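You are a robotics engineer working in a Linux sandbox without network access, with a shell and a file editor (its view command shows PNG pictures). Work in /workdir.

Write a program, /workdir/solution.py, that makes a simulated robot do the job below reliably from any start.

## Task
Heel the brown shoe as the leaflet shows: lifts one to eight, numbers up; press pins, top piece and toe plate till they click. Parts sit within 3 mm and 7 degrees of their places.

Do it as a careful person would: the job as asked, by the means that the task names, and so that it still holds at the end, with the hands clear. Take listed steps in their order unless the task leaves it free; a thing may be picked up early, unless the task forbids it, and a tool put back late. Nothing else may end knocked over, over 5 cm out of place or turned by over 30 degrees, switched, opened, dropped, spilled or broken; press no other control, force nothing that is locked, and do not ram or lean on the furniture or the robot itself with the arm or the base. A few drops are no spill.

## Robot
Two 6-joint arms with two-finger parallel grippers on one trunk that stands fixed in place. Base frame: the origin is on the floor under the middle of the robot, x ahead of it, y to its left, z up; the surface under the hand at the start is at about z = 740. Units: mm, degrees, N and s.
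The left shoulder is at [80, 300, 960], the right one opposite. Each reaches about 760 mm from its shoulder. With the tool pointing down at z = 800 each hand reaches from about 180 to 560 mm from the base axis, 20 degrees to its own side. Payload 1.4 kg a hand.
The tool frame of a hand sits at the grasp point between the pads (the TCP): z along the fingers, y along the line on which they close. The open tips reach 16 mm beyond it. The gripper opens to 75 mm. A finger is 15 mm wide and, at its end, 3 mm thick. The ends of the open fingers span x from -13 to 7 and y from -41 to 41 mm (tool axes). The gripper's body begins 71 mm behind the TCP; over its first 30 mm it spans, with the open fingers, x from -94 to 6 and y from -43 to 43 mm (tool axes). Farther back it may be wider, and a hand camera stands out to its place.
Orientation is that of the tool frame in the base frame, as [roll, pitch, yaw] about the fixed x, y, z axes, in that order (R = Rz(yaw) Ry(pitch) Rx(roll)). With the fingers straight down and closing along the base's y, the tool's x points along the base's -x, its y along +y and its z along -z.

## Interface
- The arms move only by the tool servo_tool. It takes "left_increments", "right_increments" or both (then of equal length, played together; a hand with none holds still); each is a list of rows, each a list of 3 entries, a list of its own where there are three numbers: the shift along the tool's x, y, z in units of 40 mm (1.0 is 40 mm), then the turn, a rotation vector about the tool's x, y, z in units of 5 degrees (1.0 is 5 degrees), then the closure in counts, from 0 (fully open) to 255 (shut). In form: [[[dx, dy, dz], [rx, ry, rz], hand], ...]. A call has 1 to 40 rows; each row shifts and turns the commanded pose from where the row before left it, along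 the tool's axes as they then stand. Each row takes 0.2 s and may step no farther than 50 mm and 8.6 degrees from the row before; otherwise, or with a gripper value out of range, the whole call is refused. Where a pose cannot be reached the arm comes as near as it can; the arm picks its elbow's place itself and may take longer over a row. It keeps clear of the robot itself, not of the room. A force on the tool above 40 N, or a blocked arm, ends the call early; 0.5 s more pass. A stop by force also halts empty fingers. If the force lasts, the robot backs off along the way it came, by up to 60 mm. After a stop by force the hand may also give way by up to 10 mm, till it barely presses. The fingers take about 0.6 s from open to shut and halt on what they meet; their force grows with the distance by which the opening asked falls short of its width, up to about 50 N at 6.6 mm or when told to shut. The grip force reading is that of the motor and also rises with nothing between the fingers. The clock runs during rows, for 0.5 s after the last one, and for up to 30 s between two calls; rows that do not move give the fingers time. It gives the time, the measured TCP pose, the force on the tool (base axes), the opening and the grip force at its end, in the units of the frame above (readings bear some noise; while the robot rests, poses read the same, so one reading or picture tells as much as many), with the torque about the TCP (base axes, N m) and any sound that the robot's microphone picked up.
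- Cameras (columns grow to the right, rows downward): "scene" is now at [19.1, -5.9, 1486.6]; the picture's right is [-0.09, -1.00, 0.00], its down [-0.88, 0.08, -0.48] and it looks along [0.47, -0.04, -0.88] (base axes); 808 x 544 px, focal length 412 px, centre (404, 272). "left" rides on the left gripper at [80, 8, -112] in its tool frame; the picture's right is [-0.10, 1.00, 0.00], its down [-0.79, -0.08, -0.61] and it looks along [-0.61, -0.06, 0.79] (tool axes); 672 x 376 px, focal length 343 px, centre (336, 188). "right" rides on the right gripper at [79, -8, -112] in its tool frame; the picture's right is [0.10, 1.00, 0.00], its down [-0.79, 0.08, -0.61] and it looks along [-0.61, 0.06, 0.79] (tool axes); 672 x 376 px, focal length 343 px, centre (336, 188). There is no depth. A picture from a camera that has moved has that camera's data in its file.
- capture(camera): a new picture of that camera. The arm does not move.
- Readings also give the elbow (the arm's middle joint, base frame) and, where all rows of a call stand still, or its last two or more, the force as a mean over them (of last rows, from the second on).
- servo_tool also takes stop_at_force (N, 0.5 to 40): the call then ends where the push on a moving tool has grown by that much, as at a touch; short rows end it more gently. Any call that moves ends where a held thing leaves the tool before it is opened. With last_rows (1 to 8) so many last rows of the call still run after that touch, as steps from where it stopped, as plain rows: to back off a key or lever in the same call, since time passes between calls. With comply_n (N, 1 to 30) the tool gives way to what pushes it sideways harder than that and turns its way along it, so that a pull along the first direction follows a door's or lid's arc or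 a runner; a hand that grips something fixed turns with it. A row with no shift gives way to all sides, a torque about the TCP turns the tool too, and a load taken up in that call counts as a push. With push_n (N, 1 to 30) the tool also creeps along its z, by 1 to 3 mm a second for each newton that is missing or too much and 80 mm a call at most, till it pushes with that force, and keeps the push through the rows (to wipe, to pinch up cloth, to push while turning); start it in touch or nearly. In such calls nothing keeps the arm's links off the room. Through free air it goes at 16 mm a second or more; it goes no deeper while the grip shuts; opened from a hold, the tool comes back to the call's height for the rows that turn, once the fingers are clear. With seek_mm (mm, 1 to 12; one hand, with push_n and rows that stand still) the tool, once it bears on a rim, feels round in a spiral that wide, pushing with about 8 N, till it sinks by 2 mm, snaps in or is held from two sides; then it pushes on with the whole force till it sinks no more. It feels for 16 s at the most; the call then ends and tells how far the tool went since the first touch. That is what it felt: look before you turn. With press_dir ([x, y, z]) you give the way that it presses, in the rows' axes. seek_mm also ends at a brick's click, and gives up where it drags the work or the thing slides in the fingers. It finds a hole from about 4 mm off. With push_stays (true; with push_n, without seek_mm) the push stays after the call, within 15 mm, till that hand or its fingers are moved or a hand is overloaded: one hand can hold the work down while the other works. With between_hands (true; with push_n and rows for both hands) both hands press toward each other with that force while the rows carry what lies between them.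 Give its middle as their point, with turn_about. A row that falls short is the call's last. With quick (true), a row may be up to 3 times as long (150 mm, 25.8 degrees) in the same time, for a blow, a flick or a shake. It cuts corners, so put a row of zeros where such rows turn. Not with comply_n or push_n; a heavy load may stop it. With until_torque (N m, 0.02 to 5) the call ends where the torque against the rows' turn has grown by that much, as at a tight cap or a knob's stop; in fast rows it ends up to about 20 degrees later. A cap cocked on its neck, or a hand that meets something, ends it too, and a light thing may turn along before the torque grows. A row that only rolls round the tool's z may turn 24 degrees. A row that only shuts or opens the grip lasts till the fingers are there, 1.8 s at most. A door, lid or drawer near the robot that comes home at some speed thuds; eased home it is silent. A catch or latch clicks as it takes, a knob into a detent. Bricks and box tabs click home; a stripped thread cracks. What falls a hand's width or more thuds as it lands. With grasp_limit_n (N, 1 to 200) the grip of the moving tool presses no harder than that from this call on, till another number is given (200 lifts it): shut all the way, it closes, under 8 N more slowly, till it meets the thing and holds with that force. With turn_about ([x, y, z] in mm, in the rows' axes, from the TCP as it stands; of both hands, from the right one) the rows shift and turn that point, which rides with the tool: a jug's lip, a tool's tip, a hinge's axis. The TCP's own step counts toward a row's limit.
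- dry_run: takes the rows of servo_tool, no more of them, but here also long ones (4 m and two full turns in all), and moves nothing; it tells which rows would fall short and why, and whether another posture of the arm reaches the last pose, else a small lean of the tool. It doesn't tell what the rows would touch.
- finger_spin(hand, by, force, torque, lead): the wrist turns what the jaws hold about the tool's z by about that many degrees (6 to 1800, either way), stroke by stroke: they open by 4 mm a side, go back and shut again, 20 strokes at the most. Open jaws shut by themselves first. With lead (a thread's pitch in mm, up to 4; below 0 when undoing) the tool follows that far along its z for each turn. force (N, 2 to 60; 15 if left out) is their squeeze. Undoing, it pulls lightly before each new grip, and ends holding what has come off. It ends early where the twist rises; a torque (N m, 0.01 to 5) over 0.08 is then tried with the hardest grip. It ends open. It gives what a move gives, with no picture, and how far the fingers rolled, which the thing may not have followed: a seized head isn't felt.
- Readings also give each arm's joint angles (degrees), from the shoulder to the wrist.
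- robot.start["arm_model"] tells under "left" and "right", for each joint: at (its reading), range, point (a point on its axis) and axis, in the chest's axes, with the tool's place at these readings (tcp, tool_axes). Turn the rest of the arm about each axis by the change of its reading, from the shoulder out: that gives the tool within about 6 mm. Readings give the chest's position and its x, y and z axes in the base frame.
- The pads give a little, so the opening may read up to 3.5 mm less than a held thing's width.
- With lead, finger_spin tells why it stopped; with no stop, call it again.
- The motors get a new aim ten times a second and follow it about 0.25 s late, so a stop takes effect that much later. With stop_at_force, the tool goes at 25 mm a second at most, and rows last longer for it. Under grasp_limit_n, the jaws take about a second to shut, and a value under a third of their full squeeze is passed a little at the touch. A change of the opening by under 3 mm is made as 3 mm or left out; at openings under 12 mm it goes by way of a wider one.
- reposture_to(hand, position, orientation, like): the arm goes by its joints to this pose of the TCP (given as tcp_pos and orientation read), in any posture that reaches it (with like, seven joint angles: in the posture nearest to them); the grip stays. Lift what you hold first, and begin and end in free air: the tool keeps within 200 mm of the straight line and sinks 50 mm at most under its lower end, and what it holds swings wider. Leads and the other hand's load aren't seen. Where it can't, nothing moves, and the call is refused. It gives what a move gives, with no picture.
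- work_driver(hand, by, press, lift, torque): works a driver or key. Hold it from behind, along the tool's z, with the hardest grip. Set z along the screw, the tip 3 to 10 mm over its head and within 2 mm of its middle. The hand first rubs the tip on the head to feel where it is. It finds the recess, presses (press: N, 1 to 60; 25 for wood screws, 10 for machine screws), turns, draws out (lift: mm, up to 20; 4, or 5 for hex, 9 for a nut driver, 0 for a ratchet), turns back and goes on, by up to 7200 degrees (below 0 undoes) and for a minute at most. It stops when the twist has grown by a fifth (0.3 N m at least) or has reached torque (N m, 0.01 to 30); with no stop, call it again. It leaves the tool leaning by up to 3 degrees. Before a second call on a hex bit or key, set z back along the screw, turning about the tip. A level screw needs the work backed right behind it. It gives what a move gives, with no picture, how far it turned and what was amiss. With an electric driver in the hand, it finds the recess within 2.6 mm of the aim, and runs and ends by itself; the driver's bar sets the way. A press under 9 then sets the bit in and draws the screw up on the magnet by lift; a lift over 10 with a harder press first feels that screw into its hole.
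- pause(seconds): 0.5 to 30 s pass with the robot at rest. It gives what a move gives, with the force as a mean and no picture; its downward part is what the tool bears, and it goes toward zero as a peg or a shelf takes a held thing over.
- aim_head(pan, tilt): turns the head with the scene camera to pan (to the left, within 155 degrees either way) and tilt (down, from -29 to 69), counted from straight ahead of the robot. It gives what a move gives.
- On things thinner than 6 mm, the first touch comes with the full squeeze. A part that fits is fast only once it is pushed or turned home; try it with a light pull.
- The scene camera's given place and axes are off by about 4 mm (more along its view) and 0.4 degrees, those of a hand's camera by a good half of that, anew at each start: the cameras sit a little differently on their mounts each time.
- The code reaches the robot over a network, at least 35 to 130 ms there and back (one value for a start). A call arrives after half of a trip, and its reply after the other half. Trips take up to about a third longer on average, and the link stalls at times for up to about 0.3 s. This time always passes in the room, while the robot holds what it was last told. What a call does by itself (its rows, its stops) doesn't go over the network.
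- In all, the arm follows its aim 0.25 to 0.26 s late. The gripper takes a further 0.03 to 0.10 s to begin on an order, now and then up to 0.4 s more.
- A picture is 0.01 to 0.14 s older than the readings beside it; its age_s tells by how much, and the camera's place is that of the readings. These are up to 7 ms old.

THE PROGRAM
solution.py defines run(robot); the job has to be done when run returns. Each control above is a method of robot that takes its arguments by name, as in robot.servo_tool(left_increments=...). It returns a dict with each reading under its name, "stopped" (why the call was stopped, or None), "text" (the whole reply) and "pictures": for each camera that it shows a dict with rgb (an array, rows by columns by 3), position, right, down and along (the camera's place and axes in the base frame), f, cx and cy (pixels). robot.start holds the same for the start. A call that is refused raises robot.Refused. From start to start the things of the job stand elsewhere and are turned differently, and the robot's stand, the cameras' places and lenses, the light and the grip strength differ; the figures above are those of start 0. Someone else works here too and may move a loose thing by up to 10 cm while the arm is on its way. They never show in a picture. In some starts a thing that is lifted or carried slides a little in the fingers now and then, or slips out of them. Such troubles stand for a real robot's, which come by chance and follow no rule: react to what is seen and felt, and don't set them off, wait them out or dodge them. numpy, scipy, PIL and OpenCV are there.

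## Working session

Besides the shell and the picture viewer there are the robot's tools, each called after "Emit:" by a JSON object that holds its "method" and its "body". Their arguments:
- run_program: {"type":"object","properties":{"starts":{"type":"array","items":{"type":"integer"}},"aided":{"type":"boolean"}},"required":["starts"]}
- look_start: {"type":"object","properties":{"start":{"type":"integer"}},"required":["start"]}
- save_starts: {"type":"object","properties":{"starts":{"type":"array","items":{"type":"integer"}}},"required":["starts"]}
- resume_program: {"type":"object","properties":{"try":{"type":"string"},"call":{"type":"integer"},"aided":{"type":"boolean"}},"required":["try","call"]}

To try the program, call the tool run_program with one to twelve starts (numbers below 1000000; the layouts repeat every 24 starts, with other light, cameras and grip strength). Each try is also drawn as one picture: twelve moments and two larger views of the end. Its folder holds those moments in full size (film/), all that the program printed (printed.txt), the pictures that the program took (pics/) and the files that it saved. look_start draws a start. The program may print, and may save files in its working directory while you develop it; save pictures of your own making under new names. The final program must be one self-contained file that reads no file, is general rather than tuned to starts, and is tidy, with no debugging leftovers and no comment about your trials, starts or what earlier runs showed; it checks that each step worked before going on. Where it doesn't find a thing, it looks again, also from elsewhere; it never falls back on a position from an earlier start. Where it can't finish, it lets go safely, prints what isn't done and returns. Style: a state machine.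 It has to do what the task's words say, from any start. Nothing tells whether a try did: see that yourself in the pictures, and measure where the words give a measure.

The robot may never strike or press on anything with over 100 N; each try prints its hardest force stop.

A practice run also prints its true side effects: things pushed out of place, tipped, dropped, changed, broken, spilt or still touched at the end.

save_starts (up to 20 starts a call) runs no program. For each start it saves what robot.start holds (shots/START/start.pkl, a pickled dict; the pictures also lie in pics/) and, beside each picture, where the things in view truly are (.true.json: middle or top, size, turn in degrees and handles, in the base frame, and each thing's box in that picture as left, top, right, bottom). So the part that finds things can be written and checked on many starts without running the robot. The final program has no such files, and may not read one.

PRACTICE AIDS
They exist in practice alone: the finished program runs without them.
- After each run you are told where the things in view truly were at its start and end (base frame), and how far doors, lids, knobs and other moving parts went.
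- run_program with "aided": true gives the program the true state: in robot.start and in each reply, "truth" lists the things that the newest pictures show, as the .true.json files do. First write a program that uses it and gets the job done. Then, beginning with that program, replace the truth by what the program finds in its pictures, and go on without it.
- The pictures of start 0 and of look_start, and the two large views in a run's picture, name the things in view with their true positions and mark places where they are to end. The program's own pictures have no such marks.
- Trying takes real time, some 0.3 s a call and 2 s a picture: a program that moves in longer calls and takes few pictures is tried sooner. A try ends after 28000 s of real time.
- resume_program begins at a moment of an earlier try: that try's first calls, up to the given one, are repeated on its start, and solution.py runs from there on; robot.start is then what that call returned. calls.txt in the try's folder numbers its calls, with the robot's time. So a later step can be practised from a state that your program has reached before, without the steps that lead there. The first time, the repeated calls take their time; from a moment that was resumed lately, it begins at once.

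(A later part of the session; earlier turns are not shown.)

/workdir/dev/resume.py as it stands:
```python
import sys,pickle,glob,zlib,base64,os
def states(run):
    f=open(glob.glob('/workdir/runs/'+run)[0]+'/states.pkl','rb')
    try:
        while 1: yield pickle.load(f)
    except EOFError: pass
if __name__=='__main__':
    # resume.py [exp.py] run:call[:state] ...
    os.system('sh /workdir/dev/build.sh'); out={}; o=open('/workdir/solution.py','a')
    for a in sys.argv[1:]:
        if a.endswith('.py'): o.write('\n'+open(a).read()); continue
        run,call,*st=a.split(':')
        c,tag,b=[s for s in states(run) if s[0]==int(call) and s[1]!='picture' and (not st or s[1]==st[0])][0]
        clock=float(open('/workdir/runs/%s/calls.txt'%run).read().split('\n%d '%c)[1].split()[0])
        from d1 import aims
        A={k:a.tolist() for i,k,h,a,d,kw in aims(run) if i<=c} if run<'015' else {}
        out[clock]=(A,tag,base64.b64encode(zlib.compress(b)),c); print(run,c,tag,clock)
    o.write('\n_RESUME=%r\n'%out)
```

```bash
cd /workdir; cat src/5_*.py src/6_*.py
```

```text
# ---------------------------------------------------------------- moving an arm

class Setback(Exception):
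    """A step did not work out."""


class Missing(Setback):
    """A thing is not where it was expected."""

    def __init__(self, thing):
        super().__init__(f"the {thing.name} is not where it was expected")
        self.thing = thing


class DeadEnd(Setback):
    """Another try would not help."""


def raised(frame, height):
    return shift(z=height) @ frame


def hand_pose(point, yaw, tilt):
    """The tool's pose with the fingertips at the point, leaning forward by tilt toward yaw."""
    return shift(*point) @ spin(z=yaw) @ spin(y=180 - tilt) @ shift(*-FINGERTIP)


class Arm(Hand):
    """Moves a hand whose joints are soft and stick: far, finely, and with a given force."""
    STIFFNESS = np.array([80, 80, 80, 10, 10, 10]) * RAD  # N m for each degree
    STICKING = np.array([0.3, 0.9, -0.9, 0.6, 0.45, 0.45])  # lead at which a joint breaks loose
    DROOP = np.array([0, 0.15, 0.22, 0, 0, 0])
    SHAKE = (2, -1.8, 1.6, -1.45, 1.3, -1.15, 1, -0.85, 0)
    SHOULDER = np.eye(6)[1]

    def __init__(self, robot, knowledge, side):
        super().__init__(knowledge, robot.start, side)
        self.robot = robot
        self.aim, self.aim_angles = self.reading, self.angles
        self.wrist_lead = 8.5  # the robot takes a wrist that lags much more as blocked
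        self.closure = 0
        self.clicks = 0
        self.outward = np.sign(self.chain.points[0][1])
        self.berth = 250  # how far to its side the hand waits while the other one works

    def comfort(self, angles):
        """Degrees to spare before a joint's limit or a stretched elbow."""
        if angles is None:
            return -np.inf
        low, high = self.chain.limits.T
        return min((angles - low).min(), (high - angles).min(), angles[2] - 32)

    def facing(self, frame):
        """The yaw at which the hand points from its shoulder to that place."""
        return heading(frame[:3, 3] - self.chain.points[0])

    def send(self, frames, **options):
        """Aims at the poses in turn; tells whether all of them were played."""
        rows = []
        for frame in frames:
            count = int(np.ceil(max(np.linalg.norm(step_between(self.aim, frame).reshape(2, 3), axis=1) / (48, 8.4))))
            for left in range(max(count, 1), 0, -1):
                change = step_between(self.aim, frame) / left
                change = np.r_[change[:3].round(1), change[3:].round(2)]  # as fine as the robot takes it
                rows.append([(change[:3] / 40).tolist(), (change[3:] / 5).tolist(), self.closure])
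                self.aim = self.aim @ step(change)
        for first in range(0, len(rows), 40):
            try:
                reply = self.robot.servo_tool(**{self.name + "_increments": rows[first:first + 40]}, **options)
            except self.robot.Refused as refusal:
                raise DeadEnd(f"a move was refused ({refusal})") from refusal
            self.read(reply)
            self.clicks += sum(str(reply.get("heard")).count(sound) for sound in ("snap", "click"))
            if reply["stopped"] or "out of reach" in reply["text"]:
                self.aim, self.aim_angles = self.reading, self.angles
                return False
        return True

    def play(self, path, **options):
        self.aim_angles = path[-1]
        if not self.send([self.chain.forward(angles)[0] for angles in path], **options):
            raise Setback("the arm was stopped")

    def line(self, start, end, pace=38):
        """Joint angles from start to end, about pace millimetres of the tool apart."""
        change = step_between(self.chain.forward(start)[0], self.chain.forward(end)[0]).reshape(2, 3)
        count = int(max(np.linalg.norm(change, axis=1) * (1, 5)) / pace) + 1
        return list(np.linspace(start, end, count + 1)[1:])

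    def settle(self, goal, shaken=range(6), by_way_of=()):
        """Brings the joints to the goal. A fading shake frees those named from their friction."""
        way = np.zeros(6) if len(by_way_of) else goal - self.angles
        shaken = np.isin(range(6), shaken)
        aim = goal - self.DROOP + np.where(shaken, 0, 0.9 * np.abs(self.STICKING) * np.sign(way))
        self.play([*by_way_of] + [aim - way * max(0, 0.7 - 0.25 * index) + self.STICKING * shaken * size
                                  for index, size in enumerate(self.SHAKE)])

    def approach(self, goal, spot, leeway, rounds=3):
        """Brings the spot (a frame on the tool) to the goal, with as few joints as will do it."""
        for _ in range(rounds):
            frame, slopes = self.estimate()
            miss = step_between(frame @ spot, goal) / leeway
            if np.abs(miss).max() < 1:
                return
            slopes = adjoint(inverse(frame @ spot)) @ slopes[:, self.offsets] / np.array(leeway)[:, None]
            for joints in ([3, 4, 5], [2, 3, 4, 5], [1, 2, 3, 4, 5], [0, 2, 3, 4, 5], [0, 1, 2, 3, 4, 5]):
                part = slopes[:, joints]
                change = np.linalg.solve(part.T @ part + 0.003 * np.eye(len(joints)), part.T @ miss)
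                if np.abs(miss - part @ change).max() < 0.6:
                    break
            angles = self.angles.copy()
            angles[joints] += change
            self.settle(angles, [j for j in joints if j != 1 or abs(angles[1] - self.angles[1]) < 0.6])

    def swung(self, frame, height):
        """Where a frame on the hand gets to when the shoulder alone raises it by that height."""
        motion = adjoint(inverse(frame)) @ self.estimate()[1][:, self.offsets] @ self.SHOULDER
        return frame @ step(motion * height / (frame[2, :3] @ motion[:3]))

    def swing(self, height):
        """Raises or lowers the hand gently by its shoulder alone, which keeps it true sideways.
        Gives the height that is still missing, as when something is in the way."""
        lever = 7 * self.levers(self.angles)[1]
        way, aim = np.sign(height / lever), self.angles - self.DROOP
        goal, lead = self.angles[1] + height / lever, self.STICKING[1]
        for _ in range(3):
            aim[1] = goal - self.DROOP[1] + way * lead
            self.play([aim - self.SHOULDER * (goal - self.angles[1]) * share for share in (0.6, 0.3, 0)])
            missing = way * (goal - self.angles[1])
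            if missing < 0.12 or lead > 1.5:
                break
            lead += missing
        return missing * abs(lever)

    def bear(self, force):
        """Lets the fingertips push down with that force, slanted outward if the wrist needs relief."""
        frame, slopes = self.estimate()
        leads = (adjoint(shift(*-carry(frame, FINGERTIP))) @ slopes[:, self.offsets])[:3] / RAD / 1000 / self.STIFFNESS
        down, outward = -force * UP @ leads, turn(UP * self.facing(frame))[:, 0] @ leads
        lead = down - outward * max(down[3] - self.wrist_lead, 0) / outward[3]
        self.play(self.line(self.aim_angles, self.angles - self.DROOP + lead, 15))

    def push(self, most):
        """Pushes down harder and harder, up to that force, and eases off. Tells whether it clicked."""
        before, start = self.clicks, self.frame
        try:
            for force in range(4, most + 1, 4):
                clicked = self.clicks > before
                self.bear(force)
                if clicked or np.linalg.norm((self.frame - start)[:2, 3]) > 6 + 0.35 * force:
                    break
            self.bear(force / 3)
        except Setback:
            self.wrist_lead *= 0.8
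        self.bear(0)
        return self.clicks > before

    def grip(self, opening, **options):
        self.closure = int(round(255 * (1 - np.clip(opening / 75, 0, 1))))
        self.play([self.aim_angles], **options)


# ---------------------------------------------------------------- getting about and looking

class Bench:
    """Both arms over the board: free ways for them, and looking for things."""
    BODY = np.array([*itertools.product((-95, -45, 7), (-44, 0, 44), (-71, -100)),
                     *itertools.product((-74, -14), (-30, 30), (-140, -180)),
                     *itertools.product((65, 98), (-25, 25), (-95, -125))], float)
    FINGER_BACKS = [(x, 24, z) for x, z in ((7, -56), (-20, -56), (-45, -56), (-70, -70), (-94, -85))]
    CLEAR = 20.0
    # Where the left hand looks from (x, y, z, yaw, tilt); the right one mirrors it.
    FIRST_VIEWS = [(430, 200, 960, -10, 5), (300, 50, 950, 0, 0), (440, 90, 980, -15, 10)]
    MORE_VIEWS = [(400, 20, 1010, -10, 10), (480, 120, 1000, -25, 20), (330, 230, 960, 0, 0), (240, 120, 940, 0, 0)]

    def __init__(self, robot):
        self.robot = robot
        self.world = World()
        self.things, self.shoe, self.block = self.world.things, self.world.shoe, self.world.block
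        self.pins = [self.things[name] for name in PINS]
        self.arms = [Arm(robot, self.world.room, side) for side in ("left", "right")]
        self.parked = set()

    def load(self, arm):
        return next((thing for thing in self.things.values() if thing.parent is arm), None)

    def other(self, arm):
        return self.arms[arm is self.arms[0]]

    def bulk(self, opening):
        """Points on the hand, without the fingers' ends."""
        return np.vstack([self.BODY, *both_fingers(self.FINGER_BACKS, opening)])

    def room_for(self, points):
        """A function that tells how far these points of the tool, at a pose, are from all obstacles."""
        ways = np.array([turn(UP * angle)[:, 0] for angle in range(0, 360, 15)] + [UP])
        obstacles = [] if self.shoe.frame is None else [carry(self.shoe.frame, self.shoe.shape.outline + 9 * UP)]
        obstacles += [carry(pin.frame, pin.shape.corners) for pin in self.pins if pin.parent is self.block]
        extents = [(obstacle @ ways.T).max(0) for obstacle in obstacles]

        def room(frame):
            along = carry(frame, points) @ ways.T
            return min([along[:, -1].min() - BOARD_Z - 17, *((along - extent).max(1).min() for extent in extents)])
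        return room

    def way_out(self, arm, angles, room):
        """Joint angles that lead straight up from the given ones until the hand is clear."""
        path, frame = [angles], arm.estimate(angles)[0]
        while room(frame) < self.CLEAR + 5 and len(path) < 16:
            higher = arm.angles_for(raised(frame, 15))
            if arm.comfort(higher) < 2:
                higher = path[-1] - 2 * arm.SHOULDER
            path.append(higher)
            frame = arm.estimate(higher)[0]
        return path

    def route(self, arm, goal):
        """Joint angles that lead over all obstacles to the goal angles."""
        load = self.load(arm)
        room = self.room_for(np.vstack([self.bulk(arm.opening), *both_fingers(FINGER_HULL, arm.opening),
                                        carry(load.local, load.shape.corners) if load else FINGERTIP]))
        out, back = self.way_out(arm, arm.angles, room), self.way_out(arm, goal, room)

        @functools.cache
        def free(start, end):
            return all(room(arm.estimate(angles)[0]) > self.CLEAR for angles in arm.line(np.array(start), np.array(end), 20))

        bends = [np.array([0, -back_by, fold * back_by, 0, 0, 0])
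                 for back_by in (0, 6, 12, 18, 25, 33) for fold in (0, 0.6)]
        for first, second in sorted(itertools.product(bends[1:], repeat=2), key=lambda pair: np.abs(pair).sum()):
            stops = [out[-1], out[-1] + first, back[-1] + second, back[-1]]
            legs = [(start, end) for start, end in zip(stops, stops[1:]) if np.any(start != end)]
            if all(free(tuple(start), tuple(end)) for start, end in legs):
                return out[1:] + [angles for leg in legs for angles in arm.line(*leg)] + back[::-1]
        raise Setback("there is no free way for the hand")

    def choose_berths(self):
        """Each hand waits at its side, but not beyond the things, where furniture may stand."""
        for arm in self.arms:
            extent = max((arm.outward * thing.frame[1, 3] for thing in self.world.known()), default=0)
            arm.berth = np.clip(extent - 25, 200, 350)
        self.parked.clear()

    def park(self, arm):
        if arm not in self.parked:
            arm.play(self.route(arm, arm.angles_for(hand_pose((290, arm.outward * arm.berth, 960), 0, 10))))
            self.parked.add(arm)

    def travel(self, arm, goal, exactly=False):
        """Takes the tool to the goal pose, with the other arm out of the way."""
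        angles = None if goal is None else arm.angles_for(goal)
        if arm.comfort(angles) < 1:
            raise Setback("the place is out of reach")
        self.park(self.other(arm))
        self.parked.discard(arm)
        if exactly:
            arm.settle(angles, by_way_of=self.route(arm, angles))
        else:
            arm.play(self.route(arm, angles))

    def picture(self, arm):
        arm.drift()
        return Picture(self.robot.capture(camera=arm.name)["pictures"][arm.name])

    def expect(self, arm, *things):
        """Takes a picture and learns from it. The things named have to be about where they were."""
        load = self.load(arm)
        if load:
            load.loosen([0.15, 0.15, 0.15, 0.4, 0.4, 0.4])
        picture = self.picture(arm)
        seen = self.world.track_all(arm, picture)
        seen += [thing.parent for thing in seen if thing.name not in PINS]
        for thing in things:
            if thing not in seen and not self.world.follow(arm, picture, thing):
                raise Missing(thing)
        return picture

    def mistrust(self, thing):
        """The thing was not seen in its place, so it has moved, or the arms' errors are misjudged."""
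        for arm in self.arms:
            arm.loosen()
        if thing.parent is self.block:
            self.block.forget()
        elif thing.parent not in self.arms:
            thing.forget()

    def viewpoint(self, arm, point, yaw, tilt=0):
        """A pose with the fingertips at the point, tilted no more than the reach demands."""
        poses = (hand_pose(point, yaw, more) for more in range(tilt, 56, 4))
        return next((frame for frame in poses if arm.comfort(arm.angles_for(frame)) > 5), None)

    def view_of(self, arm, point, distance, yaw=0):
        """A pose from which the camera sees the point beyond the fingertips, at that distance."""
        spot = shift(*-carry(arm.camera.local, distance * unit(np.array([0, -0.22, 1]))))
        poses = (pose(hand_pose(point, yaw, tilt)[:3, :3], point) @ spot for tilt in range(4, 56, 4))
        return next((frame for frame in poses if arm.comfort(arm.angles_for(frame)) > 10), None)

    def study(self, arm, picture):
        """Learns from the picture and searches it for all flat things whose places are not known."""
        self.world.track(arm, picture, arm)
        self.world.track_all(arm, picture)
        self.world.discover(arm, picture, list(self.things.values()))

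    def scan(self, arm, point, yaw=0, tilt=0):
        frame = self.viewpoint(arm, point, yaw, tilt)
        if frame is not None:
            self.travel(arm, frame)
            self.study(arm, self.picture(arm))

    def rise(self):
        """Studies the first pictures and lifts both hands from where they stand."""
        for arm in self.arms:
            self.study(arm, Picture(self.robot.start["pictures"][arm.name]))
            higher = self.viewpoint(arm, carry(arm.frame, FINGERTIP) + (-30, 0, 90), 0)
            arm.play(arm.line(arm.angles, arm.angles_for(higher)))
        self.choose_berths()

    def sweep(self, views, wanted=()):
        """Looks over the board from those views with each hand, or until all wanted things are found."""
        for arm in self.arms[::-1]:
            for x, y, z, yaw, tilt in views:
                if not (wanted and all(thing.parent for thing in wanted)):
                    self.scan(arm, (x, arm.outward * y, z), arm.outward * yaw, tilt)

    def search(self, thing):
        """Looks for a thing around the place where it was last seen, then everywhere."""
        if thing.frame is not None:
            x, y = (thing.frame @ shift(*thing.shape.middle))[:2, 3]
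            arm = max(self.arms, key=lambda arm: arm.outward * y)
            for ahead, aside, z in ((-50, 0, 960), (-120, -70, 960), (10, -50, 980)):
                if not thing.parent:
                    out = min(arm.outward * y + aside, arm.berth + 25)
                    self.scan(arm, (x + ahead, arm.outward * out, z))
        self.sweep(self.FIRST_VIEWS + self.MORE_VIEWS, [thing])
        if not thing.parent:
            raise DeadEnd(f"the {thing.name} is nowhere to be seen")
```

```bash
cd /workdir; cat src/7_*.py
```

```text
# ---------------------------------------------------------------- choosing an arm and a grip

class Seat(NamedTuple):
    """Where a part belongs, and how it gets there."""
    frame: np.ndarray
    entry: float = 0.0  # so far above its place it begins to engage
    bite: float = -4.0  # so much lower it has to get under a light touch
    ahead: float = 0.0  # so much farther off than it is the part looks in the fingers


PIN_TOP = PIN_LENGTH - PIN_DEPTH
STACK_TOP = len(LIFTS) * LIFT_THICKNESS
SEATS = {  # on the shoe, in the leaflet's order
    **{name: Seat(shift(x, 0, -PIN_DEPTH), PIN_DEPTH) for name, x in zip(PINS, (-HOLE_X, HOLE_X))},
    **{name: Seat(shift(z=(below + 1) * LIFT_THICKNESS), PIN_TOP - below * LIFT_THICKNESS, 3.2, 1.0)
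       for below, name in enumerate(LIFTS)},
    "top piece": Seat(shift(z=STACK_TOP + TOP_THICKNESS), PIN_TOP - STACK_TOP, 1.1, 1.2),
    "toe plate": Seat(shift(*TOE + PLATE_THICKNESS * UP), PEG_LENGTH, 1.8, 0.6)}


class Plan(NamedTuple):
    """Which arm takes a part, with which pose of the tool on the part, and where it puts it."""
    arm: Arm
    grasp: np.ndarray
    base: Body
    seat: Seat


def opening_for(part):
    return 22 if part.name in PINS else min(part.shape.size[0] + 13, 75)


def grasps(arm, part):
    """Poses of the tool on the part, each with its tilt. Flat parts are held by their two ends."""
    if part.name in PINS:
        point, yaws = 36 * UP, [arm.facing(part.frame) - heading(part.frame[:3, 0])]
    else:
        point, yaws = part.shape.middle - UP * min(part.shape.thickness - 2, 2.8), (-90, 90)
    return [(hand_pose(point, yaw, tilt), tilt) for yaw in yaws for tilt in range(14, 47, 4)]


def strain(bench, arm, frame, height, room=None):
    """How awkward it is to work at that pose and up to that height above it; infinite if it can't be."""
    gap = room(frame) if room else np.inf
    apart = arm.outward * frame[1, 3] + bench.other(arm).berth
    if gap < 4 or apart < 150:
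        return np.inf
    comfort = min(arm.comfort(arm.angles_for(raised(frame, rise))) for rise in (0, height))
    return np.inf if comfort < 5 else 3 * max(16 - comfort, 0) + 1.5 * max(18 - gap, 0) + 2 * max(200 - apart, 0)


def make_plan(bench, part, shunned):
    """The easiest way to the part's seat, or else to the pin block, where the other arm takes over.
    Plans that are like the shunned ones count as less easy."""
    seat = SEATS[part.name]
    room = bench.room_for(bench.bulk(opening_for(part)))
    home = bench.shoe.frame @ seat.frame
    plans = []
    for arm in bench.arms:
        for grasp, tilt in grasps(arm, part):
            cost = abs(tilt - 22) * (1 if part.name in LIFTS else 2) + strain(bench, arm, part.frame @ grasp, 40, room)
            if cost == np.inf:
                continue
            cost += sum(10 + 20 * np.allclose(plan.grasp[2], grasp[2]) for plan in shunned if plan.arm is arm)
            goals = [(0, bench.shoe, seat)]
            if part.name in PINS:
                yaw = arm.facing(home) - heading((home @ grasp)[:3, 2])
                goals = [(0, bench.shoe, seat._replace(frame=seat.frame @ spin(z=yaw)))]
            elif np.linalg.norm((part.frame - bench.block.frame)[:2, 3]) > 30:
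                square = heading(home[:3, 0]) - heading(bench.block.frame[:3, 0])
                goals += [(45 + abs(yaw), bench.block, Seat(shift(z=part.shape.thickness) @ spin(z=square + yaw)
                                                            @ shift(*-part.shape.middle)))
                          for yaw in (0, 40, -40, 80, -80)]
            plans += [(cost + detour + strain(bench, arm, base.frame @ goal.frame @ grasp, goal.entry + 25, room),
                       Plan(arm, grasp, base, goal)) for detour, base, goal in goals]
    cost, plan = min(plans, key=lambda entry: entry[0], default=(np.inf, None))
    if cost == np.inf:
        raise DeadEnd(f"the {part.name} is out of reach")
    return plan


def pressing_pose(bench, part):
    """The arm that presses best on the part with its fingertips, and its tool's pose on the part."""
    choices = []
    for arm in bench.arms:
        yaw = -90 if part.name in LIFTS else arm.facing(part.frame) - heading(part.frame[:3, 0])
        for tilt in range(10, 47, 3):
            touch = hand_pose(FINGERTIP_RADIUS * UP, yaw, tilt)
            choices.append((3 * tilt + strain(bench, arm, levelled(part.frame) @ touch, 20), arm, touch))
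    return min(choices, key=lambda choice: choice[0])[1:]


# ---------------------------------------------------------------- the job

class State(enum.Enum):
    SURVEY = enum.auto()
    LOCATE = enum.auto()
    PICK = enum.auto()
    OFFER = enum.auto()
    SLIDE = enum.auto()
    PUSH = enum.auto()
    RELEASE = enum.auto()
    CHECK = enum.auto()
    PRESS = enum.auto()
    ADVANCE = enum.auto()
    RECOVER = enum.auto()
    PUT_BACK = enum.auto()
    LEAVE = enum.auto()
    END = enum.auto()


class Job:
    """The state machine. Each state is a method that gives the next state or raises a Setback."""
    MOST_SETBACKS = 10
    # Where to aim, ahead and aside, as one offer after another misses.
    AIMS = [(0, 0), (0.9, 0), (-0.9, 0), (0, 0.8), (0, -0.8), (1.8, 0), (-1.8, 0),
            (0.9, 0.8), (-0.9, -0.8), (0.9, -0.8), (-0.9, 0.8)]

    def __init__(self, robot):
        self.bench = Bench(robot)
        self.to_do = [self.bench.things[name] for name in SEATS]
        self.arm = self.bench.arms[0]
        self.taken_at = self.setback = None
        self.begin(self.to_do[0])

    def begin(self, part):
        self.part, self.plan, self.clicked, self.shunned = part, None, False, []
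        self.setbacks = self.misses = self.presses = 0

    def run(self, state=State.SURVEY):
        while state is not State.END and self.setbacks < self.MOST_SETBACKS + 3:
            try:
                state = getattr(self, state.name.lower())()
            except Setback as setback:
                self.setback, state = setback, State.RECOVER
                self.setbacks = max(self.setbacks + 1, self.MOST_SETBACKS * isinstance(setback, DeadEnd))
        if self.to_do:
            print(f"Stopped: {self.setback}. Not done: {', '.join(part.name for part in self.to_do)}.")

    def survey(self):
        self.bench.rise()
        self.bench.sweep(Bench.FIRST_VIEWS)
        self.bench.choose_berths()
        return State.LOCATE

    def locate(self):
        """Searches for what is needed and not known."""
        bench, part = self.bench, self.part
        for thing in (bench.shoe, bench.block):
            if not thing.located:
                bench.search(thing)
        for pin, x in zip(bench.pins, (-BLOCK_HOLE_X, BLOCK_HOLE_X)):
            if pin.frame is None:
                pin.put(bench.block, shift(x, 0, -BLOCK_HEIGHT), [0.3, 0.3, 0.3, 1, 1, 0])
                pin.shape.sunk = BLOCK_HEIGHT
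        if not part.located:
            bench.search(part)
        if part.parent is bench.shoe:
            return State.CHECK
        return State.OFFER if part.parent is self.arm else State.PICK

    def pick(self):
        bench, part = self.bench, self.part
        self.plan = make_plan(bench, part, self.shunned)
        arm, grasp = self.arm, _ = self.plan[:2]
        tip = shift(*FINGERTIP)
        arm.grip(opening_for(part))
        bench.travel(arm, raised(part.frame @ grasp, 35 if part.name in PINS else 24), exactly=True)
        bench.expect(arm, part)
        underside = part.frame[2, 3] - np.ptp(part.shape.corners[:, 2])
        stands_free = part.name in PINS or (abs(underside - BOARD_Z - REST_HEIGHT) < 4 and not self.setbacks)
        height = self.line_up(lambda: (part.frame @ grasp @ tip, tip), [part],
                              [1.2, 1.5, 1.0 if stands_free else 2.5, 1.5, 3, 2.5], 0 if stands_free else 8)
        if not stands_free:
            arm.swing(-height - 1)
        arm.grip(0, grasp_limit_n=200 if part.name in (*PINS, "top piece") else 20)
        if not self.holds():
            raise Missing(part)
        self.taken_at = arm.frame
        if part.name in PINS:
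            part.loosen([0.3, 0.3, 0.1, 1.5, 1.5, 0])
            bench.expect(arm)
            part.hand_to(arm, [0.4, 0.4, 0.3, 1, 1, 0])
            part.shape.sunk = 0
        else:
            part.hand_to(arm, [3, 1, 1.2, 3, 2, 4])
            squared_by_jaws = Match(inverse(grasp), np.diag(np.square([0.3, 20, 20, 30, 1.5, 0.7])))
            bench.world.room.learn(arm, part, squared_by_jaws)
        return State.OFFER

    def offer(self):
        """Lowers the part lightly onto its place, and looks whether it has begun to go on."""
        bench, part, (arm, _, base, seat) = self.bench, self.part, self.plan
        goal, spot = self.aim_of_offer()
        bench.travel(arm, raised(goal, 22) @ inverse(spot), exactly=True)
        self.require_hold()
        bench.expect(arm, part, base)
        leeway = [0.5, 0.6, 3.5, 2.5, 1.5, 1.2] if seat.entry else [3, 2, 3, 3, 2, 4]
        if part.name in PINS:
            leeway = [0.6, 0.6, 3.5, 1.5, 1.5, 8]
        height = self.line_up(self.aim_of_offer, [part, base], leeway, 8)
        arm.swing(-height - min(seat.entry, 7))
        if base is bench.block:
            return State.RELEASE
        bench.world.jostle()
        bench.expect(arm, part)
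        if step_between(base.frame @ seat.frame, part.frame)[2] > seat.entry - seat.bite:
            return self.miss(f"the {part.name} does not go on")
        if part.name in LIFTS:
            return State.SLIDE
        return State.RELEASE if part.name == "toe plate" else State.PUSH

    def slide(self):
        """Takes a lift down the pins."""
        arm = self.arm
        goal = self.bench.shoe.frame @ raised(self.plan.seat.frame, 2) @ inverse(self.part.frame) @ arm.frame
        angles = arm.angles_for(goal)
        if arm.frame[2, 3] - goal[2, 3] > 4 and angles is not None:
            with contextlib.suppress(Setback):
                arm.play(arm.line(arm.aim_angles, angles, 8))
        return State.RELEASE

    def push(self):
        """Presses the held part home."""
        self.clicked = self.arm.push(28)
        return State.RELEASE if self.clicked else self.miss(f"the {self.part.name} does not click")

    def release(self):
        bench, part, (arm, _, base, seat) = self.bench, self.part, self.plan
        if base is bench.shoe:
            self.assume_seated()
        else:
            part.put(bench.world.room, base.frame @ seat.frame, [3, 3, 1, 0.5, 0.5, 4])
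        arm.grip(arm.opening + 11)
        return State.CHECK if base is bench.shoe else State.PICK

    def check(self):
        """Looks whether the part sits in its place."""
        part, seat = self.part, SEATS[self.part.name]
        if not any(self.seen_on_shoe(distance, yaw) for distance, yaw in ((205, 0), (190, -20), (230, 20))):
            raise Missing(part)
        miss = step_between(self.bench.shoe.frame @ seat.frame, part.frame)
        if not self.clicked and (miss[2] > seat.entry - seat.bite or np.linalg.norm(miss[:2]) > 4):
            part.hand_to(self.bench.world.room, np.ones(6))
            raise Setback(f"the {part.name} lies beside its place")
        if part.name in LIFTS:
            home = miss[2] < 1.5 + 0.5 * self.presses and lean_of(step(miss)) < 3 + self.presses
        else:
            home = self.clicked and (part.name != "top piece" or self.presses)
        return State.ADVANCE if home else State.PRESS

    def press(self):
        """Presses a flat part home with the fingertips; on a lift they straddle the pins."""
        bench, part = self.bench, self.part
        self.presses += 1
        if self.presses > 4:
            raise DeadEnd(f"the {part.name} does not go home")
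        arm, touch = self.arm, _ = pressing_pose(bench, part)
        tip = shift(*FINGERTIP)
        arm.grip(34 if part.name in LIFTS else 0)
        bench.travel(arm, raised(levelled(part.frame) @ touch, 20), exactly=True)
        bench.expect(arm, part)
        height = self.line_up(lambda: (levelled(part.frame) @ touch @ tip, tip), [], [1.5, 1.5, 3, 3, 4, 5], 7)
        arm.swing(-height - 1)
        self.clicked |= arm.push(8 if part.name in LIFTS else 20 if self.clicked else 28)
        self.assume_seated()
        return State.CHECK

    def advance(self):
        """Ticks the part off and turns to the next."""
        self.to_do.remove(self.part)
        if not self.to_do:
            return State.LEAVE
        self.bench.world.jostle()
        self.bench.expect(self.arm)
        self.begin(self.to_do[0])
        return State.LOCATE

    def recover(self):
        """Gives up what has proved wrong, and gets the hand clear."""
        bench, arm, part = self.bench, self.arm, self.part
        self.shunned += [self.plan] if self.plan else []
        if isinstance(self.setback, Missing) and not (self.setback.thing is part and self.clicked):
            bench.mistrust(self.setback.thing)
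        if part.parent is arm:
            arm.grip(0)
            if not self.holds():
                part.forget()
        if part.parent is not arm:
            arm.grip(opening_for(part))
        arm.swing(12)
        if part.parent is arm and (self.exhausted or self.setbacks % 2 == 0 and part.name not in PINS):
            return State.PUT_BACK
        return State.LEAVE if self.exhausted or not self.to_do else State.LOCATE

    def put_back(self):
        """Lays the held part down where it was taken, for a fresh grip or for good."""
        arm, part = self.arm, self.part
        self.bench.travel(arm, raised(self.taken_at, 22), exactly=True)
        arm.approach(arm.swung(self.taken_at, 20), np.eye(4), [1, 1, 3, 2, 2, 2])
        arm.swing(self.taken_at[2, 3] - arm.frame[2, 3])
        part.put(self.bench.world.room, levelled(part.frame), [3, 3, 3, 2, 2, 4])
        arm.grip(arm.opening + 11)
        return State.LEAVE if self.exhausted else State.LOCATE

    def leave(self):
        for arm in (self.arm, self.bench.other(self.arm)):
            self.bench.park(arm)
        return State.END

    @property
    def exhausted(self):
        return self.setbacks >= self.MOST_SETBACKS

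    def holds(self):
        return -3.6 < self.arm.opening - self.part.shape.size[0] < 2

    def require_hold(self):
        if not self.holds():
            raise Setback(f"the {self.part.name} has slipped out of the fingers")

    def aim_of_offer(self):
        """Where the held part is to begin to engage, and its frame on the hand."""
        part, (arm, grasp, base, seat) = self.part, self.plan
        goal = raised(seat.frame, seat.entry)
        if seat.entry and part.name in (*LIFTS, "top piece"):
            goal = self.bench.world.pin_tops() @ goal
        ahead, aside = self.AIMS[self.misses % len(self.AIMS)]
        offset = turn(UP * heading(grasp[:3, 2])) @ (seat.ahead + ahead, aside, 0)
        return base.frame @ goal @ shift(*offset), inverse(arm.frame) @ part.frame

    def miss(self, reason):
        """Draws back for another offer; every few misses count as a setback."""
        self.misses += 1
        self.bench.world.jostle()
        if self.misses % 4 == 0:
            raise Setback(reason)
        self.arm.swing(10)
        return State.OFFER

    def assume_seated(self):
        shoe, part = self.bench.shoe, self.part
        part.put(shoe, SEATS[part.name].frame, [0.2, 0.2, 1, 1, 1, 0] if part.name in PINS else [1, 1, 2, 2, 2, 2.5])
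        shoe.loosen([1, 1, 0, 0, 0, 0.5])
        if part.name in PINS:
            part.shape.sunk = PIN_DEPTH

    def seen_on_shoe(self, distance, yaw):
        """Whether the part, and not the lift under it, shows at its place from that distance and side."""
        bench, part, arm = self.bench, self.part, self.arm
        home = bench.shoe.frame @ SEATS[part.name].frame
        bench.travel(arm, bench.view_of(arm, (*home[:2, 3], bench.shoe.frame[2, 3] + 22), distance, yaw))
        try:
            picture = bench.expect(arm, bench.shoe, part)
        except Missing as missing:
            if missing.thing is part:
                return False
            raise
        return part.name not in LIFTS or picture.number(inverse(arm.camera.frame) @ part.frame) == part.shape.face

    def line_up(self, aim, watched, leeway, gap):
        """Brings a frame on the hand to that gap over its goal, as the pictures show both.
        aim gives the goal and the frame. The result is the gap that was reached."""
        arm, leeway = self.arm, np.array(leeway)
        for patience in (1.1, 1.2, 1.3, 1.5, 1.7, 2, 2.5):
            goal, spot = aim()
            arm.approach(arm.swung(goal, gap), spot, leeway)
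            self.bench.expect(arm, *watched)
            goal, spot = aim()
            height = (arm.frame @ spot - goal)[2, 3]
            miss = step_between(goal, raised(arm.swung(arm.frame @ spot, -height), height - gap))
            if (np.abs(miss) < patience * leeway).all():
                return height
        raise Setback("the hand does not come to rest in its place")


def run(robot):
    Job(robot).run()
```

```bash
cd /workdir; ls dev; cat dev/tail.py dev/ed.py dev/off.py dev/h4.py; cat dev/build.sh
```

```text
a1.py
a10.py
a11.py
a2.py
a3.py
a4.py
a5.py
a6.py
a7.py
a8.py
a9.py
b1.py
b2.py
b3.py
b4.py
b5.pkl
b5.py
ba.py
base.py
build.sh
c1.py
c2.py
d1.py
d2.py
e1.py
e2.py
e3.py
ed.py
ent.py
exp1.py
f1.py
f2.py
f3.py
f4.py
g1.py
h1.py
h2.py
h3.py
h4.py
h5.py
h6.py
h7.py
h8.py
kin.py
kin_only.py
lg.sh
load.py
main.py
mk2.py
mock.py
off.py
plot.py
res.py
resume.py
sba.py
sh.py
show.py
sum.sh
tail.py
vis0.py
x1.py
x2.py


# ======== development harness
import pickle as _pk, time as _tm, traceback as _tb, os as _os
np.set_printoptions(precision=2, suppress=True, linewidth=200)
class _Log:
    f=None; calls=0; pics=0; truth={}; clock=0; replies=[]; t0=_tm.time()
def say(*a): print('[%d %.0f]'%(_Log.calls,_Log.clock),*a,file=_Log.f,flush=True)
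class _Robot:
    def __init__(s,r): s.r=r; s.start=r.start; s.Refused=r.Refused
    def __getattr__(s,name):
        def call(**kw):
            _Log.calls+=1
            d=getattr(s.r,name)(**kw); _Log.clock=d.get('clock',_Log.clock)
            if d.get('truth'): _Log.truth={t['name']:t for t in d['truth']}; _Log.pins=[t for t in d['truth'] if 'pin' in t['name']]
            e=dict(d); e['pictures']={k:{**v,'rgb':cv2.imencode('.png',np.asarray(v['rgb']))[1]} for k,v in d.get('pictures',{}).items()}
            _pk.dump((name,kw,e),_Log.rec); _Log.rec.flush()
            odd={k:v for k,v in d.items() if not k.startswith(('left_','right_','chest','clock','text','pictures','truth','head','taken','stops so','stopped in')) and 'joints allow' not in k and v is not None}
            if odd: say('!!',name,odd)
            return d
        return call
def _overlay(world,hand,picture,tag=''):
    im=cv2.resize(np.clip(picture.colours[...,::-1],0,255).astype(np.uint8),None,fx=2,fy=2,interpolation=cv2.INTER_CUBIC)
    for t in world.known():
        for u in picture.outline(t.shape,inverse(hand.camera.frame)@t.frame,world.hidden(hand,picture,t))[0]:
            cv2.circle(im,tuple(int(round(x*2+.5)) for x in u),0,(0,255,0),-1)
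    cv2.putText(im,'%d %s'%(_Log.calls,tag),(5,570),0,.8,(0,255,255),2); cv2.imwrite('o%03d.jpg'%_Log.calls,im,[1,92])
def _wrap(cls,name,after):
    old=getattr(cls,name)
    def new(s,*a,**k):
        r=old(s,*a,**k); after(s,r,*a,**k); return r
    setattr(cls,name,new)
_notes=[]
def _m(s,m,hand,picture,body):
    if m and body is not hand: _notes.append((body,m.share,m.seen,step_between(inverse(hand.camera.frame)@body.frame,m.frame)))
_wrap(World,'match',_m)
def _ta(s,r,hand,picture,*a,**k):
    say('look',hand.name[0],' '.join('%s%s:%.2f/%.2f%s'%('' if b in r else '~',b.name.replace('lift ','L'),a,c,d.round(1) if b is getattr(_Log,'part',None) or b is s.shoe else '') for b,a,c,d in _notes)); _notes.clear()
    _overlay(s,hand,picture)
    if _Log.truth:
        def err(t):
            w=_true(t)
            if w is None or not t.parent: return None
            c=carry(t.frame,t.shape.middle-(UP*0 if t.name in PINS else UP*t.shape.thickness/2))
            return c-w['centre']
        top=[t for t in s.known() if t.parent is s.shoe or t is getattr(_Log,'part',None)]
        say('  est-true',' '.join('%s%s'%(t.name,err(t).round(1)) for t in top if err(t) is not None),'true',[(_true(t)['centre'],_true(t)['yaw'],_true(t)['tilt']) for t in top if t is getattr(_Log,'part',None) and _true(t)])
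def _true(t):
    if t.name in LIFTS: return _Log.truth.get('number %s heel lift'%'one two three four five six seven eight'.split()[LIFTS.index(t.name)])
    if t.name in PINS:
        c=[w for w in _Log.pins if t.parent and np.linalg.norm(carry(t.frame,t.shape.middle)-w['centre'])<9]; return c[0] if c else None
    return _Log.truth.get({'top piece':'rubber top piece'}.get(t.name,t.name))
_wrap(World,'track_all',_ta)
_wrap(World,'discover',lambda s,r,*a,**k:_notes.clear())
_wrap(World,'verify',lambda s,r,h,p,t,*a:r and say('found',t.name,t.frame[:3,3],'%.1f'%heading(t.frame[:3,0])))
_wrap(Arm,'settle',lambda s,r,goal,shaken=range(6),**k:say('  settle',list(shaken),s.angles.round(),'dq',s.angles-goal,'dp',s.chain.forward(s.angles)[0][:3,3]-s.chain.forward(goal)[0][:3,3]))
_run=run
import io as _io
def _dump(job,tag):
    class P(_pk.Pickler):
        def persistent_id(s,o):
            if isinstance(o,_Robot): return 'robot'
            if isinstance(o,Missing): return ('missing',o.thing.name)
            if isinstance(o,type) and globals().get(o.__name__) is o: return o.__name__
    b=_io.BytesIO(); P(b).dump(job); _pk.dump((_Log.calls,tag,b.getvalue()),_Log.states); _Log.states.flush()
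def _load(data,robot):
    class U(_pk.Unpickler):
        def persistent_load(s,i): return robot if i=='robot' else i if isinstance(i,tuple) else globals()[i]
    job=U(_io.BytesIO(data)).load()
    if isinstance(job.setback,tuple): job.setback=Missing(job.bench.things[job.setback[1]])
    for n,t in job.bench.things.items():
        if n in PINS: SHAPES[n].sunk=t.shape.sunk
        t.shape=SHAPES[n]
    _Log.job=job
    return job
_wrap(Bench,'picture',lambda s,r,arm:_dump(_Log.job,'picture'))
def run(robot):
    _Log.f=open('log.txt','w'); _Log.rec=open('rec.pkl','wb'); _pk.dump(dict(robot.start),_Log.rec)
    _Log.states=open('states.pkl','wb')
    try:
        if '_RESUME' in globals():
            import zlib,base64
            A,tag,data,_Log.calls=_RESUME[min(_RESUME,key=lambda c:abs(c-robot.start['clock']))]
            job=_load(zlib.decompress(base64.b64decode(data)),_Robot(robot))
            for a in job.bench.arms: a.aim=np.array(A.get(a.name,a.aim))
            if 'experiment' in globals(): _Log.part=job.part; experiment(job)
            else: job.run(State[tag.upper()])
        else: _run(_Robot(robot))
    except Exception: say(_tb.format_exc()); print(_tb.format_exc()[-500:])
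    say('real time %.0f'%(_tm.time()-_Log.t0))

def _tops(s): return np.concatenate([carry(inverse(s.bench.shoe.frame)@p.frame,PIN_LENGTH*UP)[:2]-(x,0) for p,x in zip(s.bench.pins,(-11,11))]).round(1) if s.bench.pins[1].parent is s.bench.shoe else ''
def _res(s,tag): say('RES',tag,s.part.name,s.arm.name[0],'%.0f'%(180-lean_of(s.arm.frame)),'try',s.misses,'swung',_Log.swung.round(1),'seen',step_between(s.bench.shoe.frame@raised(s.plan.seat.frame,s.plan.seat.entry),s.part.frame)[[0,1,2,5]].round(1),'tops',_Log.tops)
_miss=Job.miss
def _miss2(s,reason):
    _res(s,'MISS' if 'go on' in reason else 'NOCLICK'); return _miss(s,reason)
Job.miss=_miss2
def _sw(s,r,h):
    j=_Log.job
    if h<0 and j.part.parent is s and j.plan.seat.entry:
        g=raised(j.plan.seat.frame,j.plan.seat.entry); _Log.tops=_tops(j)
        _Log.swung=step_between(j.bench.shoe.frame@(j.bench.world.pin_tops()@g if j.part.name in(*LIFTS,'top piece') else g),j.part.frame)[[0,1,2,5]]
_wrap(Arm,'swing',_sw)
def _state(name):
    old=getattr(Job,name)
    def new(s):
        _Log.part=s.part; _Log.job=s; _dump(s,name)
        if name not in('advance','locate','release','slide'): say('==',name.upper(),s.part and s.part.name, s.setback if name=='recover' else '')
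        try: r=old(s)
        except Setback as e: say('XX',name,s.part and s.part.name,e); raise
        if name=='pick': say('opening',s.arm.opening)
        if name=='check': say('sits',s.part.name,step_between(s.bench.shoe.frame@SEATS[s.part.name].frame,s.part.frame))
        if name=='offer':
            say('inhand',step_between(inverse(s.plan.grasp),inverse(s.arm.frame)@s.part.frame))
            if r is not State.OFFER and s.plan.seat.entry: _res(s,'ON')
        if name=='advance' and s.bench.pins[1].parent is s.bench.shoe: say('tops',_tops(s))
        return r
    setattr(Job,name,new)
for _s in State:
    if hasattr(Job,_s.name.lower()): _state(_s.name.lower())
_mp=make_plan
def make_plan(bench,part,*a):
    p=_mp(bench,part,*a); T=part.frame@p.grasp; say('plan',part.name,p.arm.name,'tilt %.0f yaw %.0f'%(180-lean_of(T),heading(T[:3,1])-90),'z %.1f'%part.frame[2,3],'to',p.base.name,p.arm.angles_for(T).round(),p.arm.angles_for(p.base.frame@p.seat.frame@p.grasp).round()); return p
def _where(s):
    j=_Log.job
    return step_between(j.plan.base.frame@j.plan.seat.frame,j.part.frame) if j.part.parent is s else carry(inverse(j.part.frame)@s.frame,FINGERTIP) if j.part.parent else ''
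_wrap(Arm,'swing',lambda s,r,h:say('swing %.1f missing %.1f'%(h,r),_where(s),s.force))
_wrap(Arm,'bear',lambda s,r,f:say('  bear %.0f'%f,_where(s),s.force))
_wrap(Job,'line_up',lambda s,r,aim,*a:say('lined up',step_between(aim()[0],s.arm.swung(s.arm.frame@aim()[1],-r)),'%.1f'%r))
_wrap(World,'follow',lambda s,r,h,p,b:(say('follow',b.name,r,['%.2f/%.2f %s'%(a,c,d.round(1)) for _,a,c,d in _notes]),_notes.clear()))
import glob
def ed(n,*pairs):
    f=glob.glob(f'/workdir/src/{n}_*.py')[0] if isinstance(n,int) else '/workdir/'+n; s=open(f).read()
    for a,b in zip(pairs[::2],pairs[1::2]):
        if isinstance(a,tuple):
            i=s.index(a[0]); j=s.index(a[1],i+1) if a[1] else len(s); s=s[:i]+b+s[j:]
        else:
            assert a in s,('missing',a); s=s.replace(a,b)
    open(f,'w').write(s)
"""offline: jobs and pictures of a run"""
import sys,io; sys.path.insert(0,'/workdir/dev')
import load
from load import *
from resume import states
def unpickle(data):
    class U(pickle.Unpickler):
        def persistent_load(s,i): return None if i=='robot' else i if isinstance(i,tuple) else getattr(load,i)
    return U(io.BytesIO(data)).load()
def pictures(run,want=lambda st,name:True):
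    """call, state, job, arm, picture (job as before the picture)"""
    f=open('/workdir/runs/'+run+'/rec.pkl','rb'); R=[pickle.load(f)]
    try:
        while 1: R.append(pickle.load(f))
    except EOFError: pass
    st=None; c0=None
    for c,tag,b in states(run):
        if c0 is None: c0=c
        if tag!='picture': st=tag; continue
        job=unpickle(b)
        if not want(st,job.part.name if job.part else '') or c-c0>=len(R): continue
        n,kw,d=R[c-c0]; shot=dict(d['pictures'][kw['camera']]); shot['rgb']=cv2.imdecode(shot['rgb'],1); job.truth=d.get('truth'); job.shot=shot
        yield c,st,job,job.bench.arms[kw['camera']=='right'],Picture(shot)
from off import *
D=pickle.load(open('/tmp/top.pkl','rb')); P=[Picture(d[2]) for d in D]
class Sil(Slab):
    def edges(self,eye,focal):
        wall=unit(np.cross(eye-self.rim,self.rim_way))[:,2]; lo=wall>0
        return self.rim-UP*self.thickness*lo[:,None],self.rim_way
def outline(dl=0,dw=0):
    r=22-dw; c=26.15-dl-r
    return [(-23+dl,r),(-23+dl,-r),*[(c+r*np.cos(a),r*np.sin(a)) for a in np.linspace(-90,90,25)*RAD]]
def ev(tag,S,show=False):
    R={}
    for (key,c,shot,C,F,true,t,l8,H,G),pic in zip(D,P):
        m=pic.fit(S,inverse(C)@F,np.diag([1,3,3,3,1,1.])**2,pic.cover([]))
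        m=pic.fit(S,m.frame,np.diag([1,3,3,3,1,1.])**2,pic.cover([]))
        W=C@m.frame@step(m.pull); e=carry(W,(1.575,0,-4))-true
        R.setdefault(key[:2],[]).append(np.r_[e,W[0,2]/RAD,m.share,l8])
    M=np.array([np.mean(v,0) for v in R.values()]); print(tag,'mean',M.mean(0)[:5],'std',M.std(0)[:4])
    if show:
        for k,m in zip(R,M): print('  ',k,len(R[k]),m)
if __name__=='__main__':
    ev('now',SHAPES['top piece'],True)
    ev('sil',Sil(outline(),8,[],0,'black'),True)
    ev('sil-.4',Sil(outline(.4,.4),8,[],0,'black'))
    ev('sil-.4 7.5',Sil(outline(.4,.4),7.5,[],0,'black'))
cd /workdir; cat src/[0-9]_*.py dev/tail.py > solution.py
```

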